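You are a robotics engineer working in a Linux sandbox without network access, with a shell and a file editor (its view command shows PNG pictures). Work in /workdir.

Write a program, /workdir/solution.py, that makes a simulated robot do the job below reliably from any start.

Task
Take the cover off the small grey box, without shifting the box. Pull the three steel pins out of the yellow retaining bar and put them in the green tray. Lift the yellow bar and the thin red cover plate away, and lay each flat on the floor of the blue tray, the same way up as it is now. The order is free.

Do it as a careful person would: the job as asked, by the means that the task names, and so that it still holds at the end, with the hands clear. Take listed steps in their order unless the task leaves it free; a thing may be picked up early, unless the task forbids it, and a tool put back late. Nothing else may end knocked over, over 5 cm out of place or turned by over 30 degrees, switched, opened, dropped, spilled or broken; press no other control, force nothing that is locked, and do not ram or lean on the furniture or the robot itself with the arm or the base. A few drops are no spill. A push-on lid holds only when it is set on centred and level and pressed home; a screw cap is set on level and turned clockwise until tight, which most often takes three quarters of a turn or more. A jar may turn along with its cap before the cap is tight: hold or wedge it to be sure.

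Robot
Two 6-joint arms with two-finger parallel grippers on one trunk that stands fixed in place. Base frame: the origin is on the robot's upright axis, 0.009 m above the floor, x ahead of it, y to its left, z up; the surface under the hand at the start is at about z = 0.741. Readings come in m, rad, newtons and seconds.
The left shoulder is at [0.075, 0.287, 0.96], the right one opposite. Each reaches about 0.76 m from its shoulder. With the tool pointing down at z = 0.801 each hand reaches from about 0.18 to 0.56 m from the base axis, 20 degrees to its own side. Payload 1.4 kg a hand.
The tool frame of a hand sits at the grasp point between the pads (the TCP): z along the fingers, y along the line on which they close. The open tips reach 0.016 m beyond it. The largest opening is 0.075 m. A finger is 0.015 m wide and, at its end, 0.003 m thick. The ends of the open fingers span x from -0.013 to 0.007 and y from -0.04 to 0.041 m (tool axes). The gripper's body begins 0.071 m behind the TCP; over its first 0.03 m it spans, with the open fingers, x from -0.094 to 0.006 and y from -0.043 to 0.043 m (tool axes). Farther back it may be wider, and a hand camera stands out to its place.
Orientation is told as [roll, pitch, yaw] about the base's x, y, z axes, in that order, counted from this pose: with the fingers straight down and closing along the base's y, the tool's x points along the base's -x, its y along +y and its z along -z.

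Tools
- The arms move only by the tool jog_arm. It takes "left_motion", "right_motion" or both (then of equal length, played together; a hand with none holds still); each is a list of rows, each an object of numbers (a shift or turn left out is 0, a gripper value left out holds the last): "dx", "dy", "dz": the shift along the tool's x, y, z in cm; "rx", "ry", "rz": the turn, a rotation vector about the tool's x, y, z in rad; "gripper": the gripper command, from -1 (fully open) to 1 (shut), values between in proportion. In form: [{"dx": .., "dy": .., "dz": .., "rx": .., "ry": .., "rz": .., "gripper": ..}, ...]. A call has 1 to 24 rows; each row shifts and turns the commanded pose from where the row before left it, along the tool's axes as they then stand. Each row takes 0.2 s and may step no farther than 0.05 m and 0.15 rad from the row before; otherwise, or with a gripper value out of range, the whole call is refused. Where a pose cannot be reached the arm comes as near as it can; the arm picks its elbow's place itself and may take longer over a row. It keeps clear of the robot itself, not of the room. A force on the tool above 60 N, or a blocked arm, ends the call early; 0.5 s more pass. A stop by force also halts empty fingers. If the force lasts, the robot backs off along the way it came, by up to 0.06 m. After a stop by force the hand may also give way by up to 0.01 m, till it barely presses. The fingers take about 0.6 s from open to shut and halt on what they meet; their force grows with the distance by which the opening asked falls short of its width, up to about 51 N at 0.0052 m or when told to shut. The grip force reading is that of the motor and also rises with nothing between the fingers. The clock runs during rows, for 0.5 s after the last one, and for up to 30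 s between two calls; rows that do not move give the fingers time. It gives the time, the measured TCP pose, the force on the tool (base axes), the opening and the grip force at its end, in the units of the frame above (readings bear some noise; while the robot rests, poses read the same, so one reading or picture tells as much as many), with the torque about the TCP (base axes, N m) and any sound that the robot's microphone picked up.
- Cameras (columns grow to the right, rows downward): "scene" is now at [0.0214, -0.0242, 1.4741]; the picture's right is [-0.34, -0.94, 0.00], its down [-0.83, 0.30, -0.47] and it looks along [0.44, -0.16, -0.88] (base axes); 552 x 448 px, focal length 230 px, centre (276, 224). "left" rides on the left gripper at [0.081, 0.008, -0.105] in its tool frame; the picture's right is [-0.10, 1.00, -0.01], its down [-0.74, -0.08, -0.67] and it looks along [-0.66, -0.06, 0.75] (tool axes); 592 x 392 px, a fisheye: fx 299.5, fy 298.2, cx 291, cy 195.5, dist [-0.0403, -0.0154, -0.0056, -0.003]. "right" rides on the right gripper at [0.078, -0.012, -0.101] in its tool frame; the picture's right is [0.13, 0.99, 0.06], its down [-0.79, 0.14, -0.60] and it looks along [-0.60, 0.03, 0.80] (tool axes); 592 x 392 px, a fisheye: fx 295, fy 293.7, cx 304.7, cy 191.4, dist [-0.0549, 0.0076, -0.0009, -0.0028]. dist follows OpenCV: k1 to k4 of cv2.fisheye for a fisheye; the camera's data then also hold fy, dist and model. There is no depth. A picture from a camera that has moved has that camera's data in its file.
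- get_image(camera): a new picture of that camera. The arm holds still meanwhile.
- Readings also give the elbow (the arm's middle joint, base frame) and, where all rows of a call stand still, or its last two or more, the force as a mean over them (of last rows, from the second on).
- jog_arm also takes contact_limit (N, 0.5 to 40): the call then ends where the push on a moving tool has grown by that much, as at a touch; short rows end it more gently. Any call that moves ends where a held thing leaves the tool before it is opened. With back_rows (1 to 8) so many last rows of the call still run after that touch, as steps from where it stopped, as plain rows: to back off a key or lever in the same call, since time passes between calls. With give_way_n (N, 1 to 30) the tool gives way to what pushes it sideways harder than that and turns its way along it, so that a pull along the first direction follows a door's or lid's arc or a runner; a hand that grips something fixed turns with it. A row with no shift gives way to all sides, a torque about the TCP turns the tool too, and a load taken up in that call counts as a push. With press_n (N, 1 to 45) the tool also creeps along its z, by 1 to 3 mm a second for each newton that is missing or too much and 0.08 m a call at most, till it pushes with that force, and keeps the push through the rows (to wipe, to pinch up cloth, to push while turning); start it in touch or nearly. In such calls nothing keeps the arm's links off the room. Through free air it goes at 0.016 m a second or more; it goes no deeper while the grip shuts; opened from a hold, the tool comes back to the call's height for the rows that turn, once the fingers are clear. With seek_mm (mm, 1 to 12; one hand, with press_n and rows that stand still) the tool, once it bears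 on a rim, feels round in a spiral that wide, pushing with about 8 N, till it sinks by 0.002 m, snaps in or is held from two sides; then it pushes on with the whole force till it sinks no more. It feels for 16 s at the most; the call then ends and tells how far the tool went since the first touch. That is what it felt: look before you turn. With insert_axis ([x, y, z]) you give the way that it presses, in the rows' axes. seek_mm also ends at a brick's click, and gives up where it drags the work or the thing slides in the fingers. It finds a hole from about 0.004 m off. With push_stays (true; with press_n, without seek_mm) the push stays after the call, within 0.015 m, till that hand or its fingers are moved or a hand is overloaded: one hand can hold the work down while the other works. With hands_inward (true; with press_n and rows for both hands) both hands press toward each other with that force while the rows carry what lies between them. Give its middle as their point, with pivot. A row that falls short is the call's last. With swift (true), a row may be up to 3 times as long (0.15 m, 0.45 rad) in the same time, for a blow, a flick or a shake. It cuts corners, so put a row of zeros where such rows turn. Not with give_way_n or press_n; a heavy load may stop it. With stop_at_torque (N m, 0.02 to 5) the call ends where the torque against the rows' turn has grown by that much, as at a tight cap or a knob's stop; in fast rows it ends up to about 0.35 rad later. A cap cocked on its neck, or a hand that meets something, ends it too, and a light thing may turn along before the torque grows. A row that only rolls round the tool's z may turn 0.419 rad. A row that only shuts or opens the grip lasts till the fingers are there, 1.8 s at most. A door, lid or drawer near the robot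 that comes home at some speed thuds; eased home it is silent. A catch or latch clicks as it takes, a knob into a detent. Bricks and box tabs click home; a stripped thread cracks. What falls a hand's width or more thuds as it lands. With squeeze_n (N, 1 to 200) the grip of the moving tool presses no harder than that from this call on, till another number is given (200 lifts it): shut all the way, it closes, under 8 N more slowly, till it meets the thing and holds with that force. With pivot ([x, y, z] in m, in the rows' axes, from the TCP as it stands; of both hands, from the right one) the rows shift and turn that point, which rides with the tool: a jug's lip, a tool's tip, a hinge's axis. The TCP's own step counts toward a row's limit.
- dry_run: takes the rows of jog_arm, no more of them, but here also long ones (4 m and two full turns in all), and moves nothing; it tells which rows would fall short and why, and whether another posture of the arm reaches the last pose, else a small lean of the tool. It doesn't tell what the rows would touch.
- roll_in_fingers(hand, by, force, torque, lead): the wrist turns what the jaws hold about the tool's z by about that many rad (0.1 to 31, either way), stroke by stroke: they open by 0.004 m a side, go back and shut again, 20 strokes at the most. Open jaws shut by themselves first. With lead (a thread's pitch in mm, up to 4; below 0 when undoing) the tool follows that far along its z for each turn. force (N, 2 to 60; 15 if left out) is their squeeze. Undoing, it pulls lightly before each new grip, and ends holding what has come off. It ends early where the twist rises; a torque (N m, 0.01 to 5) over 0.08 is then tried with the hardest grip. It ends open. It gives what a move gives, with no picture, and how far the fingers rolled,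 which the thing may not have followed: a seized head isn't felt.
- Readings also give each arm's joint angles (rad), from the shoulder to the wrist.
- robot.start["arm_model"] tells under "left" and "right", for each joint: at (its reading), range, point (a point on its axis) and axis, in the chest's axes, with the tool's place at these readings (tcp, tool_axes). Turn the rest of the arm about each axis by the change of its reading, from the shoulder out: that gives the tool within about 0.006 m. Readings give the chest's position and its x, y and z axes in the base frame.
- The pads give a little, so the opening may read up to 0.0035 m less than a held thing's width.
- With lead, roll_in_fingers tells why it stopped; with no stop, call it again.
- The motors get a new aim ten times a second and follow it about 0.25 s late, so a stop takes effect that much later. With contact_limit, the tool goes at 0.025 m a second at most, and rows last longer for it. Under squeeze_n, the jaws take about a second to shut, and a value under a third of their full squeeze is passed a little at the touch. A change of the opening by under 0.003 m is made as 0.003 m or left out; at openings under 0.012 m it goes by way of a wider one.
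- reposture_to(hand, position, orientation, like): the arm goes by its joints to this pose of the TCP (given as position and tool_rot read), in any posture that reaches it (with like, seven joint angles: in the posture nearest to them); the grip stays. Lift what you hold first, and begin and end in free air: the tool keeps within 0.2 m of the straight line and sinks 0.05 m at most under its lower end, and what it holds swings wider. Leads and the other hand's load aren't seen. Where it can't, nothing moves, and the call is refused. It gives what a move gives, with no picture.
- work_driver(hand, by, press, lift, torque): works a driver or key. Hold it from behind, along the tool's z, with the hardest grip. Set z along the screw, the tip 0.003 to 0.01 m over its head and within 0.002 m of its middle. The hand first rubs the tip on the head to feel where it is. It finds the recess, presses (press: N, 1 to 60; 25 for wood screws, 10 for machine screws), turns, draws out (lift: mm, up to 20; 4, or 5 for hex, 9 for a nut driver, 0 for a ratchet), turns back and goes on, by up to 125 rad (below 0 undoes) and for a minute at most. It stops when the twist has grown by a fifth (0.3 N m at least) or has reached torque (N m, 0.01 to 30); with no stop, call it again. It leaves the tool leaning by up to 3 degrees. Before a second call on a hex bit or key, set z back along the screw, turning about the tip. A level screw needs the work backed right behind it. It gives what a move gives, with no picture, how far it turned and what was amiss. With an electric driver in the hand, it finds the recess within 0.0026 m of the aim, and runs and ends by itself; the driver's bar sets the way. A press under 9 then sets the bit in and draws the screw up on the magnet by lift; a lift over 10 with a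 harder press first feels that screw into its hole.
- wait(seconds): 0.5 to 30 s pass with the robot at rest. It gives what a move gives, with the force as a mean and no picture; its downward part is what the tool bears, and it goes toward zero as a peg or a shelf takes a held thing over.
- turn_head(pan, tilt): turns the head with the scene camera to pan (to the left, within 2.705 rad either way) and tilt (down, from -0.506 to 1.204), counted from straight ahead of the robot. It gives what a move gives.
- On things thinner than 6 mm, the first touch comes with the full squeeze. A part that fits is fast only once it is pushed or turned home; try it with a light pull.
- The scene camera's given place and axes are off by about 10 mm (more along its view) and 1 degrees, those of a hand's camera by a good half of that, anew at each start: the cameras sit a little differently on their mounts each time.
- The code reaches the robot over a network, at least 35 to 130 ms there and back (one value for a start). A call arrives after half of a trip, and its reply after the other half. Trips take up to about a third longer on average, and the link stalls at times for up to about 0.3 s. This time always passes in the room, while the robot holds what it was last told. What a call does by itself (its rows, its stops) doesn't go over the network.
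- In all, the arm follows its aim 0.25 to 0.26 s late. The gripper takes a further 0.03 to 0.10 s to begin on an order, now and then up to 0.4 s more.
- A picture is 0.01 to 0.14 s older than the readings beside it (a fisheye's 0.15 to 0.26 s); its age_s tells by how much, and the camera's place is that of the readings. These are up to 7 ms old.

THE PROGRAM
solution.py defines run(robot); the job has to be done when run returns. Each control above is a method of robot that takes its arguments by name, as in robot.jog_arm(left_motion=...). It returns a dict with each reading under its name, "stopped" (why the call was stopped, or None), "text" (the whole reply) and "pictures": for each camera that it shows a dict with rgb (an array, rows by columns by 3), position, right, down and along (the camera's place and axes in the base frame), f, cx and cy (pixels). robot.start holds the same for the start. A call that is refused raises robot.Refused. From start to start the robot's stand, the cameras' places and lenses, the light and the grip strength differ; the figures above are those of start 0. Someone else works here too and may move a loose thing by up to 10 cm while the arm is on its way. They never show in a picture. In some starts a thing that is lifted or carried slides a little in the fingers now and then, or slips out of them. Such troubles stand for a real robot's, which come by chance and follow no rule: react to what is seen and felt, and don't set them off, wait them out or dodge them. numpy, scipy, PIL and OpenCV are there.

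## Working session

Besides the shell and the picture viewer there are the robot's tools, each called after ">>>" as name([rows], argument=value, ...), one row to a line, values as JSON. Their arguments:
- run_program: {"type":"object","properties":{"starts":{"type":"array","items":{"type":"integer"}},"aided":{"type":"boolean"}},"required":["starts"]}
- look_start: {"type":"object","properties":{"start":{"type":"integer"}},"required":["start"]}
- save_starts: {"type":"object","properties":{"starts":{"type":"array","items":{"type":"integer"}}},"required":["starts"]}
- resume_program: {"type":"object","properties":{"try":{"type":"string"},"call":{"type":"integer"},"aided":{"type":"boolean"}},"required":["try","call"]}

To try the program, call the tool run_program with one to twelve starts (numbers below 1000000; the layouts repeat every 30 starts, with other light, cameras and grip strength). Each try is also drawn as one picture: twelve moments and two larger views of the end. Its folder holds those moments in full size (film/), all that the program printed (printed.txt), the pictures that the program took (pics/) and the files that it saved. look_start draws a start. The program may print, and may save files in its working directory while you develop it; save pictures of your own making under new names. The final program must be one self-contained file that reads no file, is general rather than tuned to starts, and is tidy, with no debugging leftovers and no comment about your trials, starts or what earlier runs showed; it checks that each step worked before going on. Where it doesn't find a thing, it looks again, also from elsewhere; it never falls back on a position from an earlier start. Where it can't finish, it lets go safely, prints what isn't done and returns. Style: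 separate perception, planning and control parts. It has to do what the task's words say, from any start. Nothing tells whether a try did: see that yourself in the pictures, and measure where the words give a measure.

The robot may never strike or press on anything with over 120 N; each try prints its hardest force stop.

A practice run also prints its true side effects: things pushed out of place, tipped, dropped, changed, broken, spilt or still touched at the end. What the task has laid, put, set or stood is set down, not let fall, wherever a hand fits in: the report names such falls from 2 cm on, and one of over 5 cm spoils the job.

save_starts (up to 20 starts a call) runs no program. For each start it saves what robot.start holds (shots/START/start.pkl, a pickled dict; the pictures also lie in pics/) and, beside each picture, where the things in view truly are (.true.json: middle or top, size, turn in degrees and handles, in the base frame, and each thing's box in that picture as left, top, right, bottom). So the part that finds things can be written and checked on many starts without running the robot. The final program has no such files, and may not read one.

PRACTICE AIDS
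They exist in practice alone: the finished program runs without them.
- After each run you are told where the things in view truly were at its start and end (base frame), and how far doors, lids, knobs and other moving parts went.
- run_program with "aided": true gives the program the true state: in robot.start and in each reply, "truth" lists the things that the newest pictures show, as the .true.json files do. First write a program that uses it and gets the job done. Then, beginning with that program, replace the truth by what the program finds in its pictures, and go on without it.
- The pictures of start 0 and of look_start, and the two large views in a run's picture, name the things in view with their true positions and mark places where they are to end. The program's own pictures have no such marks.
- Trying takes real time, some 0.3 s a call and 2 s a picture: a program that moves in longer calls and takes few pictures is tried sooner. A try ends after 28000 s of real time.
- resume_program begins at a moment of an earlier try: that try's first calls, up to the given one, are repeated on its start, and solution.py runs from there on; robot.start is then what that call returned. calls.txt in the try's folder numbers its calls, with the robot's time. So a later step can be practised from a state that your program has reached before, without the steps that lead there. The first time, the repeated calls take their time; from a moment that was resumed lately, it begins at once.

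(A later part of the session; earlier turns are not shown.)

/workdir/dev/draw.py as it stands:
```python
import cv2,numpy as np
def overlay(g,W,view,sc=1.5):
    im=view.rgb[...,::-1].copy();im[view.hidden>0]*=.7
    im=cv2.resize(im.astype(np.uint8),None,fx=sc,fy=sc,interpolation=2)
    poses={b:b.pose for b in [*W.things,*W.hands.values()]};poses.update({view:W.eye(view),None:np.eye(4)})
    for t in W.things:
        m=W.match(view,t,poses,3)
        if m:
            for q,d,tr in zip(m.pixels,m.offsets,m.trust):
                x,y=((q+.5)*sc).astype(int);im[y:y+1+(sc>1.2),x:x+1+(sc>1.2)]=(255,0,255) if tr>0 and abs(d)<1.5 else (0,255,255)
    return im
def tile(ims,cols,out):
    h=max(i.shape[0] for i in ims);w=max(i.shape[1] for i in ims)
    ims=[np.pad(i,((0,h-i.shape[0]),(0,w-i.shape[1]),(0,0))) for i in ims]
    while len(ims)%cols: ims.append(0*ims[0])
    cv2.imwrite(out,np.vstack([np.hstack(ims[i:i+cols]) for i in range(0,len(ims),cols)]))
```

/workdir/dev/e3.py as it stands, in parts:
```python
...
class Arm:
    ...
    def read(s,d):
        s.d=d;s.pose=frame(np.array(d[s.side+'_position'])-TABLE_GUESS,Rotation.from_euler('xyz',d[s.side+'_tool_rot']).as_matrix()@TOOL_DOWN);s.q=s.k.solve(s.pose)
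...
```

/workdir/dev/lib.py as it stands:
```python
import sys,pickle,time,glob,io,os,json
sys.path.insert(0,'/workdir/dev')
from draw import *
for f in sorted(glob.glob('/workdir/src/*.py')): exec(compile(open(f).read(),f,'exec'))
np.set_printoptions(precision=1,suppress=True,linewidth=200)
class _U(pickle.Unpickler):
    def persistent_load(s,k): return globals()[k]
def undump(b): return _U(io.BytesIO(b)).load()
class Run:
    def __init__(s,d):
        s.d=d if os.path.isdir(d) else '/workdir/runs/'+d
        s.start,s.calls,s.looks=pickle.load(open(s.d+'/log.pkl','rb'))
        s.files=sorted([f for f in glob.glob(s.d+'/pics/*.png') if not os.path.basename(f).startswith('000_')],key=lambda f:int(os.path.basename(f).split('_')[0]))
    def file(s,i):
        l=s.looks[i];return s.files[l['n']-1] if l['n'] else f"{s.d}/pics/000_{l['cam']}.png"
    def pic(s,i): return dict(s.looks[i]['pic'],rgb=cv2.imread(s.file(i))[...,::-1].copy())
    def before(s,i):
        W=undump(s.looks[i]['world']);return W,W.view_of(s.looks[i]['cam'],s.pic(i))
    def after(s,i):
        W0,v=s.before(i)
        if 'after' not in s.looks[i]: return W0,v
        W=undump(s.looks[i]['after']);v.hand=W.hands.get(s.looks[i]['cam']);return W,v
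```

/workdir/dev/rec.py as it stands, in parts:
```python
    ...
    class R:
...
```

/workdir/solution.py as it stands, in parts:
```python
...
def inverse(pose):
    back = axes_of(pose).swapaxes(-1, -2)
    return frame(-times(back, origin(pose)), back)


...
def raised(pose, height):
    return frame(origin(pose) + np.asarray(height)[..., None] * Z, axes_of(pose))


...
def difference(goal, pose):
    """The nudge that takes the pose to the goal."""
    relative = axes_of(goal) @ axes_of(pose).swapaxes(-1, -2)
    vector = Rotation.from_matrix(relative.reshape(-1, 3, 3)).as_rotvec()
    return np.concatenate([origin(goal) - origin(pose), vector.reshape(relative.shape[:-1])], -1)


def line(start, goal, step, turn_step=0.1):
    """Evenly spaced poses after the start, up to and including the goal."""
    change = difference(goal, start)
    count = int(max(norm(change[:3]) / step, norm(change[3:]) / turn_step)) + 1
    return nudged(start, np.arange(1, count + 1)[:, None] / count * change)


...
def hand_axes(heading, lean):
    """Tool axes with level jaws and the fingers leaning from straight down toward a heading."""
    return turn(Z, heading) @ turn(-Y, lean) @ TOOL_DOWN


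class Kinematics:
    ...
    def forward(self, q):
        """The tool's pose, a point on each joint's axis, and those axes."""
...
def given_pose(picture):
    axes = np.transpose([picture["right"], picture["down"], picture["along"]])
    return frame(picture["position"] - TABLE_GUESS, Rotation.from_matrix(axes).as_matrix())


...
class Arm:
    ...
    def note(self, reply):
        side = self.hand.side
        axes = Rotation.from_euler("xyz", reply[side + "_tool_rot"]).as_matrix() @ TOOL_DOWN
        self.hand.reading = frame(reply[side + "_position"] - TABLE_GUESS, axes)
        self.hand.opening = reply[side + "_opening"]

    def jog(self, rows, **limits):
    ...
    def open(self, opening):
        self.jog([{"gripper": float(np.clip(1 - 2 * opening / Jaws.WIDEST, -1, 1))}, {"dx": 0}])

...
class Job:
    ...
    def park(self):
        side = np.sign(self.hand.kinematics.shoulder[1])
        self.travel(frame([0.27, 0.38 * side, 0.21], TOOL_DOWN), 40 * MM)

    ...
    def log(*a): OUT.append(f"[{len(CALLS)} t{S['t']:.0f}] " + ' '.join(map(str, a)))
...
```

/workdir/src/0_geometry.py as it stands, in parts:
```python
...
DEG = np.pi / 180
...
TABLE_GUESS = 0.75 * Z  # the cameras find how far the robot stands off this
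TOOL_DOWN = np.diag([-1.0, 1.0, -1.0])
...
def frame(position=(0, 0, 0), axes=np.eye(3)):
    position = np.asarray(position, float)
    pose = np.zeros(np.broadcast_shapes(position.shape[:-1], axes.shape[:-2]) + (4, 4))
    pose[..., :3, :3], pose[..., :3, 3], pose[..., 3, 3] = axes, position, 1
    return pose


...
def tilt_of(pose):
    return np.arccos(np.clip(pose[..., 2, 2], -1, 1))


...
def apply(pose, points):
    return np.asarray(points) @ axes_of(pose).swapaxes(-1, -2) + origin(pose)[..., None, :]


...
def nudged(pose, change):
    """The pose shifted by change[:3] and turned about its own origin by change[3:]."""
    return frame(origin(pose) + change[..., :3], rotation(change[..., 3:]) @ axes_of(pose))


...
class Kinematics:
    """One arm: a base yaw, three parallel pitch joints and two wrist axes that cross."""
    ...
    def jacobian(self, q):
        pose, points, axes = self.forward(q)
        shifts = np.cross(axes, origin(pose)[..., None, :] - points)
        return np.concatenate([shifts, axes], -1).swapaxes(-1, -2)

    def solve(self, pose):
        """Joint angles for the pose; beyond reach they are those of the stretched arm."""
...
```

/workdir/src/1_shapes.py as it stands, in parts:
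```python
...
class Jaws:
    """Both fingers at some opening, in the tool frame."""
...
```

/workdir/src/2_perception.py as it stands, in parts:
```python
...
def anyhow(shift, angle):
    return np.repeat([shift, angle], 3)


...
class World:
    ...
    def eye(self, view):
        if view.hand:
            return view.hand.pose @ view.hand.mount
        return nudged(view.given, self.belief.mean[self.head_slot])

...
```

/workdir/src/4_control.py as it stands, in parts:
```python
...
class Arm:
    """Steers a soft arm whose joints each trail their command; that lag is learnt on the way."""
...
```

View /workdir/v/a.png

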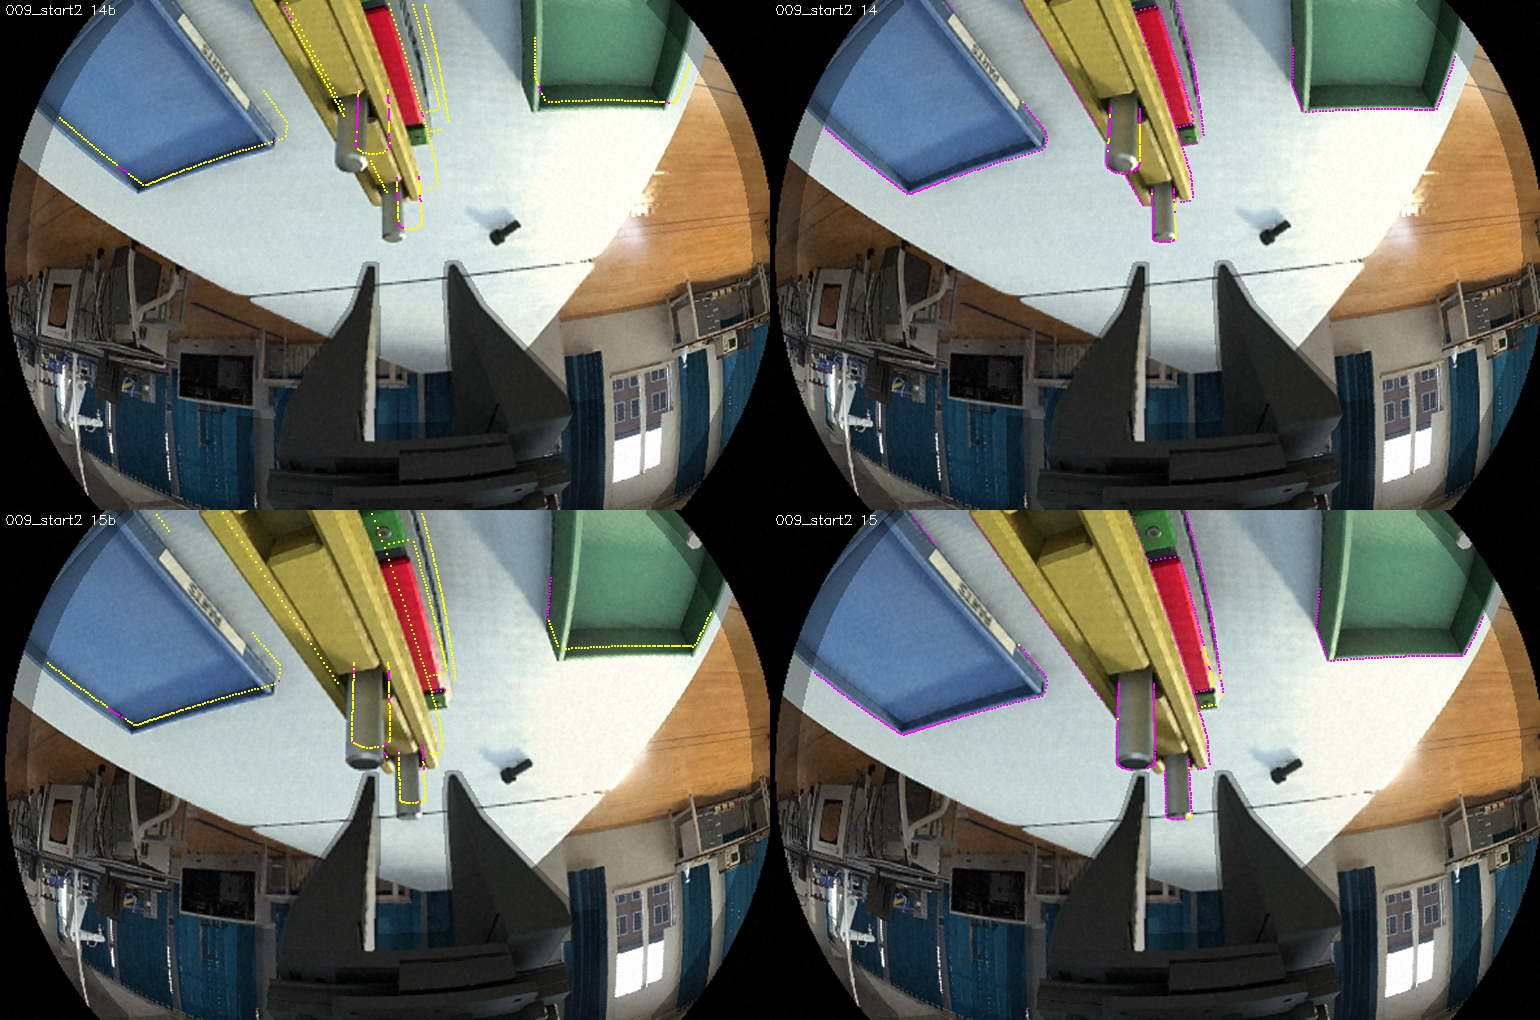

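```bash
cd /workdir && cat > dev/joints.py <<'E'
import sys; sys.path.insert(0,'/workdir/dev')
from lib import *
def moves(R,side='right'):
    K=Kinematics(R.start,side);cmd=K.tool;out=[];q0=K.home
    for i,(n,k,r) in enumerate(R.calls):
        if side+'_position' not in r: continue
        P=frame(r[side+'_position']-TABLE_GUESS,Rotation.from_euler('xyz',r[side+'_tool_rot']).as_matrix()@TOOL_DOWN);q=K.solve(P)
        if side+'_motion' in k:
            C=[cmd]
            for row in k[side+'_motion']:
                v=np.array([row.get(a,0) for a in Arm.ROW_KEYS])/anyhow(100,1);cmd=cmd@nudged(np.eye(4),v);C.append(cmd)
            tau=K.jacobian(q).T@np.r_[r[side+'_ft_force'],r[side+'_moment']]
            out.append(dict(i=i+1,C=K.solve(np.array(C)),q0=q0,q=q,stopped=r['stopped'],tau=tau,grip='gripper' in k[side+'_motion'][0],J=K.jacobian(q)))
        if r['stopped']: cmd=P
        q0=q
    return out
if __name__=='__main__':
    np.set_printoptions(formatter={'float':lambda x:f'{x:5.0f}'})
    for m in moves(Run(sys.argv[1])):
        if int(sys.argv[2])<=m['i']<=int(sys.argv[3]):
            C,q=m['C'],m['q'];s=slice(1,4)
            print(m['i'],f"{len(C)-1:2d}",'moved',(q-m['q0'])[s]*1e3,'hold-q',(C[-2]-q)[s]*1e3,'hold-relax',(C[-2]-C[-1])[s]*1e3,'relax-q',(C[-1]-q)[s]*1e3,'tau*10',m['tau'][s]*10)
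E
export OMP_NUM_THREADS=1; python3 dev/joints.py 009_start2 1 60; echo; python3 dev/joints.py 009_start3 95 125; grep -h age_s runs/009_start*/pics/000_right.json | python3 -c "
import sys,re
print(re.findall(r'age_s\": ([0-9.]+)',sys.stdin.read()))"
```

```text
2 17 moved [ -339   436   -80] hold-q [    3    13    -9] hold-relax [   15     9    -8] relax-q [  -12     4    -2] tau*10 [    2     6     2]
5 23 moved [  686  -823  -304] hold-q [   12    10   -12] hold-relax [   13    10    -8] relax-q [   -1     0    -4] tau*10 [   16    21    13]
7 12 moved [  228   -78  -266] hold-q [   17     7   -11] hold-relax [   13    10    -9] relax-q [    4    -3    -2] tau*10 [   -8   -19   -17]
9 12 moved [  -22  -151   229] hold-q [   22   -17     9] hold-relax [   15    -9     9] relax-q [    7    -9    -1] tau*10 [   -9   -11    -8]
11  2 moved [    2     7    -8] hold-q [    6   -15     7] hold-relax [    0     0     0] relax-q [    6   -15     7] tau*10 [    4     3     1]
12 13 moved [   46   -61   196] hold-q [   -5    -4    -1] hold-relax [  -17    11    -9] relax-q [   11   -15     8] tau*10 [   -9   -13   -11]
14  4 moved [    0     6     0] hold-q [    3     2     8] hold-relax [    0     9     7] relax-q [    3    -6     1] tau*10 [   14    23    19]
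15  4 moved [   -2     0    -7] hold-q [    6   -17     8] hold-relax [   -0    -8    -0] relax-q [    6    -8     8] tau*10 [    4     6     4]
16  9 moved [   16    80   -80] hold-q [   16     1    -7] hold-relax [   15     9    -7] relax-q [    1    -8     0] tau*10 [   -4   -15   -15]
18  3 moved [   -3     6    -1] hold-q [    4   -13     2] hold-relax [    0     0     0] relax-q [    4   -13     2] tau*10 [   13    17    12]
20  8 moved [   -9   -77    75] hold-q [   -6   -18    17] hold-relax [  -14    -9     7] relax-q [    8   -10     9] tau*10 [   -7   -13   -11]
22 19 moved [  157   -15  -139] hold-q [    9     3    -8] hold-relax [   13    10    -9] relax-q [   -4    -7     1] tau*10 [   13    11     5]
24  4 moved [  -14    35   -20] hold-q [  -18    -2    -3] hold-relax [  -11    10   -10] relax-q [   -8   -11     7] tau*10 [   -1   -12   -14]
25  4 moved [   -1   -32    24] hold-q [    1    -9     7] hold-relax [   -0    -8     9] relax-q [    1    -0    -2] tau*10 [   -9   -13   -11]
26  6 moved [   -3    75   -75] hold-q [  -11   -14     8] hold-relax [  -13     7    -7] relax-q [    2   -21    15] tau*10 [   -0    -7    -8]
28  4 moved [    5    -8     5] hold-q [   24   -22    10] hold-relax [   12    -5     5] relax-q [   12   -17     4] tau*10 [    0    -3    -4]
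30  2 moved [   -1     1    -4] hold-q [   13   -18     8] hold-relax [    0     0     0] relax-q [   13   -18     8] tau*10 [   12    21    18]
31 10 moved [  -28   -67   100] hold-q [   -8   -18     7] hold-relax [  -12    -5     5] relax-q [    4   -14     1] tau*10 [   22    37    33]
32  2 moved [    2   -14     2] hold-q [    2    -0    -0] hold-relax [    0     0     0] relax-q [    2    -0    -0] tau*10 [   -3    -4    -3]
34  2 moved [   -1     2    -0] hold-q [    3    -2    -0] hold-relax [    0     0     0] relax-q [    3    -2    -0] tau*10 [   -6    -7    -4]
35 17 moved [   95  -338  -110] hold-q [    1    -5     2] hold-relax [  -11     6    -5] relax-q [   13   -10     7] tau*10 [  -10   -18   -20]
37  4 moved [   44   -94    38] hold-q [    8    16    -8] hold-relax [    9    -6     4] relax-q [   -2    22   -12] tau*10 [    7    11    14]
38  4 moved [  -12    72   -41] hold-q [   14   -55    30] hold-relax [   -0     4    -2] relax-q [   14   -59    32] tau*10 [   12    15    14]
39  4 moved [  -15    -4     1] hold-q [   18   -33    17] hold-relax [    0    -2    -0] relax-q [   18   -31    17] tau*10 [    5    13    16]
40  4 moved [   42   -88    48] hold-q [   -2    21    -9] hold-relax [    8    -4     2] relax-q [  -10    25   -11] tau*10 [    5    -1    -6]
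41  9 moved [  -46   195  -140] hold-q [   -3    -6     6] hold-relax [   -6     2     0] relax-q [    4    -8     5] tau*10 [   14    21    20]
43  4 moved [   -0    -7    -1] hold-q [    2    -3     5] hold-relax [    0    -0     0] relax-q [    2    -3     5] tau*10 [   -9   -15   -16]
44  4 moved [   -3    34   -22] hold-q [    4   -32    27] hold-relax [    0     2     0] relax-q [    4   -35    27] tau*10 [   -6   -23   -28]
45  4 moved [    2   -20    12] hold-q [   -1    -9     7] hold-relax [    0    -0    -1] relax-q [   -1    -9     8] tau*10 [    6     7     5]
46  4 moved [    5    -5     3] hold-q [   -4    -6     6] hold-relax [   -0     0     0] relax-q [   -4    -6     6] tau*10 [    8    12    11]
47  3 moved [   -6     1    -8] hold-q [    2    -7    14] hold-relax [    0     0     0] relax-q [    2    -7    14] tau*10 [    2     2     1]
50 10 moved [   35  -168   140] hold-q [   47  -133    71] hold-relax [   -5    -0     1] relax-q [   52  -133    70] tau*10 [   -1    -6    -9]
51  2 moved [   49  -144    75] hold-q [    3    11    -5] hold-relax [    0     0     0] relax-q [    3    11    -5] tau*10 [   -5    -2     1]
52 11 moved [ -388   744   -59] hold-q [  -17    16   -15] hold-relax [    3     2    -2] relax-q [  -20    14   -13] tau*10 [   -5   -15   -14]
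54 10 moved [   35   -65    76] hold-q [    8     5    -9] hold-relax [    1     4    -4] relax-q [    7     2    -5] tau*10 [    3     9     9]
56 14 moved [   -9   -43    49] hold-q [    8     9   -11] hold-relax [   -3     6    -6] relax-q [   11     3    -5] tau*10 [   -8    -6    -2]
58 10 moved [   90  -116   106] hold-q [   18    -8    -7] hold-relax [   -1     8    -8] relax-q [   18   -16     1] tau*10 [   10    17    16]
60  2 moved [    9    -7    -0] hold-q [    9    -9     2] hold-relax [    0     0     0] relax-q [    9    -9     2] tau*10 [    5    13    14]

95  2 moved [    3    -6     3] hold-q [    2    -1    -5] hold-relax [    0     0     0] relax-q [    2    -1    -5] tau*10 [   -2    -2    -2]
96 10 moved [  -39   -45    80] hold-q [  -16   -13     7] hold-relax [  -17    -3     3] relax-q [    1   -10     4] tau*10 [  -11   -26   -24]
97  2 moved [   -2     5     1] hold-q [    3   -15     3] hold-relax [    0     0     0] relax-q [    3   -15     3] tau*10 [    6     7     5]
99  2 moved [   -0    -0     0] hold-q [    3   -15     3] hold-relax [    0     0     0] relax-q [    3   -15     3] tau*10 [    6     4     2]
100 17 moved [ -239   280    52] hold-q [   14     8   -11] hold-relax [   16     4    -5] relax-q [   -3     4    -6] tau*10 [   -5   -14   -12]
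102  4 moved [    1    13   -15] hold-q [   -2    -3    -0] hold-relax [   -0     6    -6] relax-q [   -2    -9     6] tau*10 [   -5   -19   -17]
103  6 moved [   12    20   -27] hold-q [   13     2    -9] hold-relax [   16     5    -4] relax-q [   -3    -3    -5] tau*10 [    4    -2    -5]
105  4 moved [   -2     7   -17] hold-q [    1     6    -7] hold-relax [   -0     5    -5] relax-q [    1     0    -2] tau*10 [  -12   -24   -18]
106  4 moved [    1    18   -11] hold-q [   -3    -5    -0] hold-relax [   -0     7    -5] relax-q [   -3   -12     5] tau*10 [    2    -3    -4]
107  4 moved [   -1    -3     5] hold-q [   -1   -18     8] hold-relax [   -0    -5     4] relax-q [   -1   -13     4] tau*10 [    3     5     3]
108  4 moved [    1    -6     4] hold-q [   -3   -14     4] hold-relax [    0    -6     5] relax-q [   -3    -8    -0] tau*10 [    8    10     6]
109  3 moved [   -1     1    -1] hold-q [   -2    -8     1] hold-relax [    0     0     0] relax-q [   -2    -8     1] tau*10 [    6     5     2]
111  5 moved [   -9   -33    38] hold-q [  -19    -3    -2] hold-relax [  -16    -7     4] relax-q [   -3     4    -6] tau*10 [   -1    -0    -0]
113 24 moved [  306  -386    76] hold-q [   21    -8     1] hold-relax [   16     5    -2] relax-q [    5   -12     3] tau*10 [   11    17    15]
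115  4 moved [   -1    13    -5] hold-q [    2    -7    -3] hold-relax [    0     3    -1] relax-q [    2   -10    -2] tau*10 [    6    13    12]
116  6 moved [   22     9   -25] hold-q [   12     2   -13] hold-relax [   18     2    -2] relax-q [   -6     0   -11] tau*10 [   23    29    22]
118  5 moved [    2     3   -13] hold-q [   13    14   -19] hold-relax [   17     4    -4] relax-q [   -3    10   -15] tau*10 [  -10   -22   -21]
120  2 moved [   -6    19   -18] hold-q [    2    -9     3] hold-relax [    0     0     0] relax-q [    2    -9     3] tau*10 [  -13   -20   -17]
121 10 moved [  -36   -54    83] hold-q [  -15   -12     7] hold-relax [  -17    -4     4] relax-q [    2    -8     3] tau*10 [  -10   -18   -16]
122  2 moved [    5   -17    15] hold-q [   -3     9   -12] hold-relax [    0     0     0] relax-q [   -3     9   -12] tau*10 [    6    10     9]
124  9 moved [ -288   252    38] hold-q [  -19     4    -8] hold-relax [  -16     4    -5] relax-q [   -3    -0    -3] tau*10 [    4     5     3]
['0.163', '0.206', '0.17', '0.2', '0.221', '0.178', '0.214', '0.222', '0.209', '0.21', '0.198', '0.155']
```

```bash
cd /workdir && python3 - <<'E'
import pickle
st,C,L=pickle.load(open('runs/009_start2/log.pkl','rb'))
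for i in (38,50): print(C[i-1][2]['text'][:900]);print()
E
cat > dev/e4.py <<'E'
def run(robot):
    np.set_printoptions(precision=1,suppress=True,linewidth=250);job=Job(robot);out=open('log.txt','w')
    for job.arm in job.arms.values(): job.park()
    A=job.arm;h=A.hand;K=h.kinematics
    def plain(goal,step=.02):
        rows=[]
        for pose in line(A.command,goal,step):
            rows.append(dict(zip(A.ROW_KEYS,(difference(inverse(A.command)@pose,np.eye(4))*anyhow(100,1)).tolist())));A.command=pose
        A.jog(rows)
    def e(): return f"{(K.solve(h.reading)-K.solve(A.command))[2]*1e3:4.0f}/{difference(h.reading,A.command)[2]*1e3:4.1f}"
    for q3 in(1.2,.9,.7,.58,.48):
        q=np.array([.66,1.15-.45*(q3-.48),q3,.85-.55*(q3-.48),1.58,.05]);P=K.forward(q)[0]
        for dz in (0,-.008,0):
            plain(raised(P,dz));o=[e(),'| img']
            for k in range(4):
                p=robot.get_image(camera='right')['pictures']['right'];h.reading=given_pose(p)@inverse(h.given_mount);o.append(e())
            o.append('| wait')
            for k in range(4): A.note(robot.wait(seconds=.5));o.append(e())
            o.append('| still')
            for k in range(5): A.jog([{'dx':0}]);o.append(e())
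            print(q3,*o,file=out)
    out.close()
E
cat src/*.py dev/e4.py > solution.py
```

```text
time: 64.9
left_position: [0.2699, 0.3802, 0.9586]
left_tool_rot: [-0.002, 0.013, -0.004]
left_ft_force: [1.6, 0.7, -0.6]
left_moment: [0.01, 0.0, 0.01]
left_opening: 0.075
left_gripper_force: 0.1
left_joint angles: [-0.304, -0.007, 0.0, 1.92, 1.241, 1.573, -0.307]
left_elbow: [0.077, 0.305, 1.2241]
right_position: [0.5573, 0.08, 0.8911]
right_tool_rot: [0.042, -0.665, 0.548]
right_ft_force: [-4.8, -3.5, -1.5]
right_moment: [0.07, -0.06, 0.05]
right_opening: 0.03
right_gripper_force: 0.1
right_joint angles: [0.653, 1.18, 0.0, 0.445, 0.852, 1.595, 0.084]
right_elbow: [0.27, -0.1391, 1.0611]
right joints allow a turn about the tool's z of: [1.92, -2.094]
chest position: [-0.0001, 0.0, 0.9601]
chest axes: [[1.0, 0.0, 0.0], [0.0, 1.0, 0.0], [0.0, 0.0, 1.0]]
head pan, tilt: [0.0, 0.949]

time: 82.1
left_position: [0.27, 0.3802, 0.9585]
left_tool_rot: [-0.002, 0.013, -0.004]
left_ft_force: [0.4, -0.5, -0.4]
left_moment: [-0.04, 0.01, -0.02]
left_opening: 0.075
left_gripper_force: 0.1
left_joint angles: [-0.304, -0.007, 0.0, 1.92, 1.241, 1.573, -0.307]
left_elbow: [0.077, 0.305, 1.2241]
right_position: [0.5622, 0.0771, 0.9016]
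right_tool_rot: [0.037, -0.681, 0.546]
right_ft_force: [4.2, 2.5, -0.1]
right_moment: [-0.05, 0.07, 0.02]
right_opening: 0.0
right_gripper_force: 41.9
right_joint angles: [0.646, 1.203, 0.0, 0.367, 0.894, 1.597, 0.077]
right_elbow: [0.2731, -0.1401, 1.0549]
right joints allow a turn about the tool's z of: [1.92, -2.094]
chest position: [-0.0001, 0.0, 0.9601]
chest axes: [[1.0, 0.0, 0.0], [0.0, 1.0, 0.0], [0.0, 0.0, 1.0]]
head pan, tilt: [0.0, 0.949]
```

>>> run_program(starts=[2], aided=true)

```text
start 2: the program ran to its end; ended at 147 s after 213 calls; force stops 0; side effects: none; picture: runs/010_start2/film.png
truly, at the start (base frame, m): dowel pin middle [0.559, 0.078, 0.837], turned -131.0 degrees; pass tray top [0.424, 0.12, 0.755], turned -41.0 degrees; dowel pin middle [0.486, -0.007, 0.837], turned -131.0 degrees; dowel pin holder middle [0.523, 0.035, 0.823], turned -131.0 degrees; workpiece tray top [0.644, -0.069, 0.755], turned -131.0 degrees; blank plate middle [0.523, 0.035, 0.813], turned -131.0 degrees; controller module middle [0.523, 0.035, 0.781], turned -41.0 degrees; pass tray middle [0.424, 0.12, 0.763], turned -41.0 degrees; workpiece tray middle [0.644, -0.069, 0.758], turned -131.0 degrees
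truly, at the end (base frame, m): dowel pin middle [0.559, 0.078, 0.837], turned -131.0 degrees; pass tray top [0.424, 0.12, 0.755], turned -41.0 degrees; dowel pin middle [0.523, 0.035, 0.837], turned -131.0 degrees; dowel pin middle [0.486, -0.007, 0.837], turned -131.0 degrees; dowel pin holder middle [0.523, 0.035, 0.823], turned -131.0 degrees; workpiece tray top [0.644, -0.069, 0.755], turned -131.0 degrees; blank plate middle [0.523, 0.035, 0.813], turned -131.0 degrees; controller module middle [0.523, 0.035, 0.781], turned -41.0 degrees; pass tray middle [0.424, 0.12, 0.763], turned -41.0 degrees; workpiece tray middle [0.644, -0.069, 0.758], turned -131.0 degrees; cap screw middle [0.648, 0.291, 0.758], turned -88.0 degrees
```

```bash
cd /workdir && cat $(ls -d runs/* | tail -1)/log.txt
```

```text
1.2   -5/ 4.7 | img   -4/ 5.0   -5/ 5.1   -5/ 5.1   -5/ 5.1 | wait   -4/ 5.0   -4/ 5.0   -4/ 5.0   -4/ 5.0 | still   -4/ 5.0   -4/ 5.0   -4/ 5.0   -4/ 5.0   -4/ 5.0
1.2  -17/10.5 | img  -14/10.4  -12/ 9.3  -11/ 8.8  -11/ 8.8 | wait  -13/ 8.6  -13/ 8.6  -13/ 8.6  -13/ 8.6 | still  -13/ 8.6  -13/ 8.6  -13/ 8.6  -13/ 8.6  -13/ 8.6
1.2    6/-0.5 | img    3/-0.5    3/-0.5    3/-0.5    3/-0.5 | wait    6/-0.5    6/-0.5    6/-0.5    6/-0.5 | still    6/-0.5    6/-0.5    6/-0.5    6/-0.5    6/-0.5
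0.9   -8/ 6.1 | img  -10/ 5.7  -10/ 5.8  -10/ 5.8  -10/ 6.0 | wait  -10/ 6.2  -10/ 6.2  -10/ 6.2  -10/ 6.2 | still  -10/ 6.2  -10/ 6.2  -10/ 6.2  -10/ 6.2  -10/ 6.2
0.9  -31/10.3 | img  -33/10.4  -33/10.4  -33/10.4  -33/10.4 | wait  -31/10.4  -31/10.4  -31/10.4  -31/10.4 | still  -31/10.4  -31/10.4  -31/10.4  -31/10.4  -31/10.4
0.9   -6/ 1.5 | img   -7/ 1.7   -7/ 1.7   -7/ 1.8   -7/ 1.8 | wait   -8/ 1.8   -8/ 1.8   -8/ 1.8   -8/ 1.8 | still   -8/ 1.8   -8/ 1.8   -8/ 1.8   -8/ 1.8   -8/ 1.8
0.7   -5/ 5.4 | img   -0/ 5.3   -1/ 5.5   -1/ 5.5   -1/ 5.5 | wait    1/ 5.7    1/ 5.7    1/ 5.7    1/ 5.7 | still    1/ 5.7    1/ 5.7    1/ 5.7    1/ 5.7    1/ 5.7
0.7  -21/ 7.6 | img  -25/ 7.6  -25/ 7.6  -26/ 7.6  -26/ 7.6 | wait  -19/ 7.4  -19/ 7.4  -19/ 7.4  -19/ 7.4 | still  -19/ 7.4  -19/ 7.4  -19/ 7.4  -19/ 7.4  -19/ 7.4
0.7   -3/ 5.0 | img   -3/ 4.8   -3/ 4.8   -3/ 4.8   -3/ 4.8 | wait   -3/ 5.0   -3/ 5.0   -3/ 5.0   -3/ 5.0 | still   -3/ 5.0   -3/ 5.0   -3/ 5.0   -3/ 5.0   -3/ 5.0
0.58   -9/ 6.4 | img  -19/ 6.7  -18/ 6.8  -19/ 6.8  -19/ 6.9 | wait  -13/ 6.7  -13/ 6.7  -13/ 6.7  -13/ 6.7 | still  -13/ 6.7  -13/ 6.7  -13/ 6.7  -13/ 6.7  -13/ 6.7
0.58   -5/-0.1 | img  -11/-1.3  -11/-2.0   -6/-2.1   -6/-2.2 | wait  -14/-2.4  -14/-2.4  -14/-2.4  -14/-2.4 | still  -14/-2.4  -14/-2.4  -14/-2.4  -14/-2.4  -14/-2.4
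0.58   -6/ 3.9 | img  -12/ 3.8  -12/ 4.0  -11/ 4.0  -11/ 4.0 | wait   -5/ 4.2   -5/ 4.2   -5/ 4.2   -5/ 4.2 | still   -5/ 4.2   -5/ 4.2   -5/ 4.2   -5/ 4.2   -5/ 4.2
0.48  -18/ 6.6 | img  -14/ 6.5  -14/ 6.6  -14/ 6.6  -14/ 6.6 | wait  -21/ 6.7  -21/ 6.7  -21/ 6.7  -21/ 6.7 | still  -21/ 6.7  -21/ 6.7  -21/ 6.7  -21/ 6.7  -21/ 6.7
0.48  -27/-0.7 | img  -30/-0.4  -30/-0.4  -30/-0.4  -29/-0.4 | wait  -25/-0.8  -25/-0.8  -25/-0.8  -25/-0.8 | still  -25/-0.8  -25/-0.8  -25/-0.8  -25/-0.8  -25/-0.8
0.48  -11/ 4.8 | img   -3/ 4.8   -3/ 4.8   -3/ 4.8   -2/ 4.8 | wait  -12/ 4.9  -12/ 4.9  -12/ 4.9  -12/ 4.9 | still  -12/ 4.9  -12/ 4.9  -12/ 4.9  -12/ 4.9  -12/ 4.9
```

```bash
cd /workdir && cat > t_m.py <<'E'
import sys; sys.path.insert(0,'dev')
from lib import *
np.set_printoptions(precision=2)
A=[];B=[];C=[];D=[];E=[]
mad=lambda a:1.48*np.median(np.abs(a),0)*1e3
for d in sorted(glob.glob('runs/00[89]*')):
    R=Run(d);K=Kinematics(R.start,'right');M=inverse(K.tool)@given_pose(R.start['pictures']['right'])
    for j,l in enumerate(R.looks):
        if l['cam']!='right' or not l['n']: continue
        r=R.calls[l['call']-2][2]
        P=frame(r['right_position']-TABLE_GUESS,Rotation.from_euler('xyz',r['right_tool_rot']).as_matrix()@TOOL_DOWN);Pi=given_pose(l['pic'])@inverse(M);q=np.delete(r['right_joint angles'],2)
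        A.append(difference(P,Pi));B.append(K.solve(P)-K.solve(Pi));C.append(q-K.solve(Pi));D.append(q-K.solve(P));E.append(difference(K.forward(q)[0],P))
        if R.calls[l['call']-2][1].get('squeeze_n')==15:
            W=undump(l['after']);h=W.hands['right'];w=h.opening/2
            tips=[apply(inverse(W.plate.pose)@h.pose,Jaws.PAD+s*w*Y)[:,2].min()*1e3+2 for s in(1,-1)]
            b=[[t['centre'] for t in R.looks[k]['truth'] if t['name']=='controller module'][0] for k in(j-1,j+1)]
            print(d,'tips above box',np.array(tips),'lean',round(180-tilt_of(h.pose)/DEG),'open',h.opening,'box moved',np.diff(b,axis=0)[0]*1e3, 'plate z',round(W.plate.pose[2,3]*1e3,2))
print('pose: jog-img',mad(A));print('q: jog-img',mad(B));print('q: read-img',mad(C));print('q: read-jog',mad(D));print('pose FK(read)-jog',mad(E))
E
OMP_NUM_THREADS=1 python3 t_m.py
```

```text
runs/008_start0 tips above box [1.69 1.85] lean 20 open 0.0391 box moved [0. 0. 0.] plate z 62.09
runs/008_start1 tips above box [1.25 1.38] lean 45 open 0.0391 box moved [-1.  0.  0.] plate z 62.12
runs/009_start10 tips above box [2.46 2.51] lean 40 open 0.0391 box moved [0. 0. 0.] plate z 62.35
runs/009_start11 tips above box [2.97 3.11] lean 25 open 0.0389 box moved [0. 0. 0.] plate z 62.11
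runs/009_start12 tips above box [1.45 1.62] lean 35 open 0.0391 box moved [0. 0. 0.] plate z 62.18
runs/009_start13 tips above box [2.65 2.65] lean 25 open 0.039 box moved [0. 0. 0.] plate z 62.18
runs/009_start2 tips above box [0.86 1.02] lean 40 open 0.0392 box moved [ 1. -1.  0.] plate z 62.15
runs/009_start3 tips above box [0.74 0.66] lean 15 open 0.0392 box moved [-2.  3.  0.] plate z 62.16
runs/009_start4 tips above box [2.04 2.06] lean 25 open 0.039 box moved [0. 0. 0.] plate z 62.07
runs/009_start5 tips above box [1.95 2.07] lean 35 open 0.0392 box moved [0. 0. 0.] plate z 62.2
runs/009_start6 tips above box [2.01 1.67] lean 25 open 0.0592 box moved [2. 1. 0.] plate z 62.03
runs/009_start7 tips above box [2.59 2.59] lean 20 open 0.0391 box moved [0. 0. 0.] plate z 62.09
runs/009_start8 tips above box [2.86 2.88] lean 15 open 0.0392 box moved [0. 0. 0.] plate z 62.31
runs/009_start9 tips above box [1.21 1.33] lean 16 open 0.0391 box moved [0. 0. 0.] plate z 62.28
pose: jog-img [0.26 0.29 0.22 0.95 0.95 0.87]
q: jog-img [0.66 1.53 2.84 2.27 1.04 0.9 ]
q: read-img [0.88 1.29 2.35 1.43 1.   0.84]
q: read-jog [0.79 1.26 2.25 1.78 0.92 0.91]
pose FK(read)-jog [0.34 0.34 0.37 0.97 1.1  1.07]
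```

```bash
cd /workdir && cat > t_m.py <<'E'
import sys; sys.path.insert(0,'dev')
from lib import *
for d in sorted(glob.glob('runs/00[89]*')):
    R=Run(d)
    for j,l in enumerate(R.looks):
        if l['n'] and R.calls[l['call']-2][1].get('squeeze_n')==15:
            W=undump(R.looks[j-1]['after']);h=W.hands['right']
            f=lambda W:apply(inverse(W.plate.pose)@W.hands['right'].pose,Jaws.PAD)[:,2].min()*1e3+2
            o=[f(W)]
            for c in range(R.looks[j-1]['call'],l['call']-1):
                Arm(None,h).note(R.calls[c][2]);o.append(f(W))
            h.reading=given_pose(l['pic'])@inverse(h.given_mount)
            print(d[5:],'settle',np.array(o[:-1]),'shut %.1f img %.1f vision %.1f'%(o[-1],f(W),f(undump(l['after']))))
E
OMP_NUM_THREADS=1 python3 t_m.py
```

```text
008_start0 settle [8.3 3.7 0.2 0.4 1.7] shut 1.6 img 2.0 vision 1.8
008_start1 settle [11.3  3.4  0.3  3.3  1.2] shut 1.3 img 1.2 vision 1.3
009_start10 settle [ 3.2  3.4 -1.5  4.6 -0.1] shut 1.7 img 1.9 vision 2.5
009_start11 settle [6.4 2.1 1.8 1.8 1.4] shut 2.8 img 2.9 vision 3.0
009_start12 settle [ 5.   3.   2.6 -0.7  0.3] shut 0.7 img 0.7 vision 1.5
009_start13 settle [ 2.3  1.7 -0.3  0.   3.8] shut 2.7 img 2.5 vision 2.7
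009_start2 settle [6.6 4.1 0.8] shut 1.2 img 1.2 vision 0.9
009_start3 settle [ 4.1  3.4 -1.5 -0.5  0.3] shut 0.5 img 0.5 vision 0.7
009_start4 settle [ 4.4  3.4 -0.6  1.1] shut 2.1 img 2.4 vision 2.1
009_start5 settle [3.5 0.9 1.9 1.2 1.6] shut 2.0 img 2.0 vision 2.0
009_start6 settle [5.8 3.4 2.5 2.2 1.9] shut 2.1 img 1.9 vision 1.8
009_start7 settle [5.9 0.6] shut 3.1 img 2.7 vision 2.6
009_start8 settle [3.3 0.4 3.  1.9 1. ] shut 2.6 img 2.7 vision 2.9
009_start9 settle [5.6 0.8] shut 0.7 img 0.6 vision 1.3
```

```bash
cd /workdir && cat > dev/e4.py <<'E'
def run(robot):
    import pickle
    job=Job(robot);LOG=[]
    for job.arm in job.arms.values(): job.park()
    A=job.arm;h=A.hand;K=h.kinematics
    def send(Q):
        rows=[]
        for goal in K.forward(np.array(Q))[0]:
          for pose in line(A.command,goal,.025):
            rows.append(dict(zip(A.ROW_KEYS,(difference(inverse(A.command)@pose,np.eye(4))*anyhow(100,1)).tolist())));A.command=pose
        A.jog(rows)
    def img():
        p=robot.get_image(camera='right')['pictures']['right'];return K.solve(given_pose(p)@inverse(h.given_mount))
    q0=K.solve(frame([.5,-.02,.16],hand_axes(.8,.5)));send([q0,q0,q0])
    for j in(1,2,3):
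        for v in np.r_[0:30:6,30:-30:-3,-30:30:3,30:-1:-10]:
            q=q0+np.eye(6)[j]*v/1e3;send([q]);a=K.solve(h.reading);robot.wait(seconds=.6);LOG.append((j,q-q0,a-q0,img()-q0))
    pickle.dump(LOG,open('sweep.pkl','wb'))
E
cat src/*.py dev/e4.py > solution.py
```

```text
(no output)
```

>>> run_program(starts=[7,10], aided=true)

```text
start 7: the program ran to its end; ended at 305 s after 444 calls; force stops 0; side effects: none; picture: runs/011_start7/film.png
truly, at the start (base frame, m): dowel pin middle [0.541, 0.029, 0.834], turned -134.0 degrees; pass tray top [0.409, 0.08, 0.752], turned -44.0 degrees; dowel pin middle [0.463, -0.051, 0.834], turned -134.0 degrees; dowel pin holder middle [0.502, -0.011, 0.82], turned -134.0 degrees; workpiece tray top [0.617, -0.123, 0.752], turned -134.0 degrees; blank plate middle [0.502, -0.011, 0.81], turned -134.0 degrees; controller module middle [0.502, -0.011, 0.778], turned -44.0 degrees; pass tray middle [0.409, 0.08, 0.76], turned -44.0 degrees; workpiece tray middle [0.617, -0.123, 0.755], turned -134.0 degrees; cap screw middle [0.629, 0.177, 0.755], turned 172.0 degrees
truly, at the end (base frame, m): dowel pin middle [0.541, 0.029, 0.834], turned -134.0 degrees; pass tray top [0.409, 0.08, 0.752], turned -44.0 degrees; dowel pin middle [0.502, -0.011, 0.834], turned -134.0 degrees; dowel pin middle [0.463, -0.051, 0.834], turned -134.0 degrees; dowel pin holder middle [0.502, -0.011, 0.82], turned -134.0 degrees; workpiece tray top [0.617, -0.123, 0.752], turned -134.0 degrees; blank plate middle [0.502, -0.011, 0.81], turned -134.0 degrees; controller module middle [0.502, -0.011, 0.778], turned -44.0 degrees; pass tray middle [0.409, 0.08, 0.76], turned -44.0 degrees; workpiece tray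 middle [0.617, -0.123, 0.755], turned -134.0 degrees; cap screw middle [0.629, 0.177, 0.755], turned 172.0 degrees

start 10: the program ran to its end; ended at 312 s after 444 calls; force stops 0; side effects: none; picture: runs/011_start10/film.png
truly, at the start (base frame, m): dowel pin middle [0.563, 0.058, 0.845], turned -133.0 degrees; pass tray top [0.43, 0.107, 0.763], turned -43.0 degrees; dowel pin holder middle [0.525, 0.018, 0.831], turned -133.0 degrees; workpiece tray top [0.641, -0.092, 0.763], turned -133.0 degrees; blank plate middle [0.525, 0.018, 0.821], turned -133.0 degrees; controller module middle [0.525, 0.018, 0.789], turned -43.0 degrees; pass tray middle [0.43, 0.107, 0.771], turned -43.0 degrees; cap screw middle [0.563, 0.199, 0.766], turned -154.0 degrees; workpiece tray middle [0.641, -0.092, 0.766], turned -133.0 degrees
truly, at the end (base frame, m): dowel pin middle [0.563, 0.058, 0.845], turned -133.0 degrees; pass tray top [0.43, 0.107, 0.763], turned -43.0 degrees; dowel pin middle [0.525, 0.018, 0.845], turned -133.0 degrees; dowel pin middle [0.487, -0.023, 0.845], turned -133.0 degrees; dowel pin holder middle [0.525, 0.018, 0.831], turned -133.0 degrees; workpiece tray top [0.641, -0.092, 0.763], turned -133.0 degrees; blank plate middle [0.525, 0.018, 0.821], turned -133.0 degrees; controller module middle [0.525, 0.018, 0.789], turned -43.0 degrees; pass tray middle [0.43, 0.107, 0.771], turned -43.0 degrees; workpiece tray middle [0.641, -0.092, 0.766], turned -133.0 degrees; cap screw middle [0.563, 0.199, 0.766], turned -154.0 degrees
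```

```bash
cd /workdir && cat > t_m.py <<'E'
import sys; sys.path.insert(0,'dev')
from lib import *
ims=[]
for f in sorted(glob.glob('runs/*/sweep.pkl')):
    L=pickle.load(open(f,'rb'))
    for j in(1,2,3):
        im=np.full((480,480,3),255,np.uint8);P=lambda x,y:(int(240+x*7e3),int(240-y*7e3))
        for g in np.arange(-.03,.031,.01): cv2.line(im,P(g,-1),P(g,1),(220,)*3);cv2.line(im,P(-1,g),P(1,g),(220,)*3)
        D=[l for l in L if l[0]==j]
        for a,b in zip(D,D[1:]):
            for k in (1,2,3): cv2.line(im,P(a[1][j],a[3][k]),P(b[1][j],b[3][k]),[0,(0,0,255),(0,160,0),(255,0,0)][k],1+(k==j))
            cv2.circle(im,P(b[1][j],b[2][j]),2,(0,0,0),-1)
        cv2.putText(im,f'{f[5:16]} j{j+1}',(5,15),0,.5,0);ims.append(im)
tile(ims,3,'v/a.png')
E
OMP_NUM_THREADS=1 python3 t_m.py
```

```text
(no output)
```

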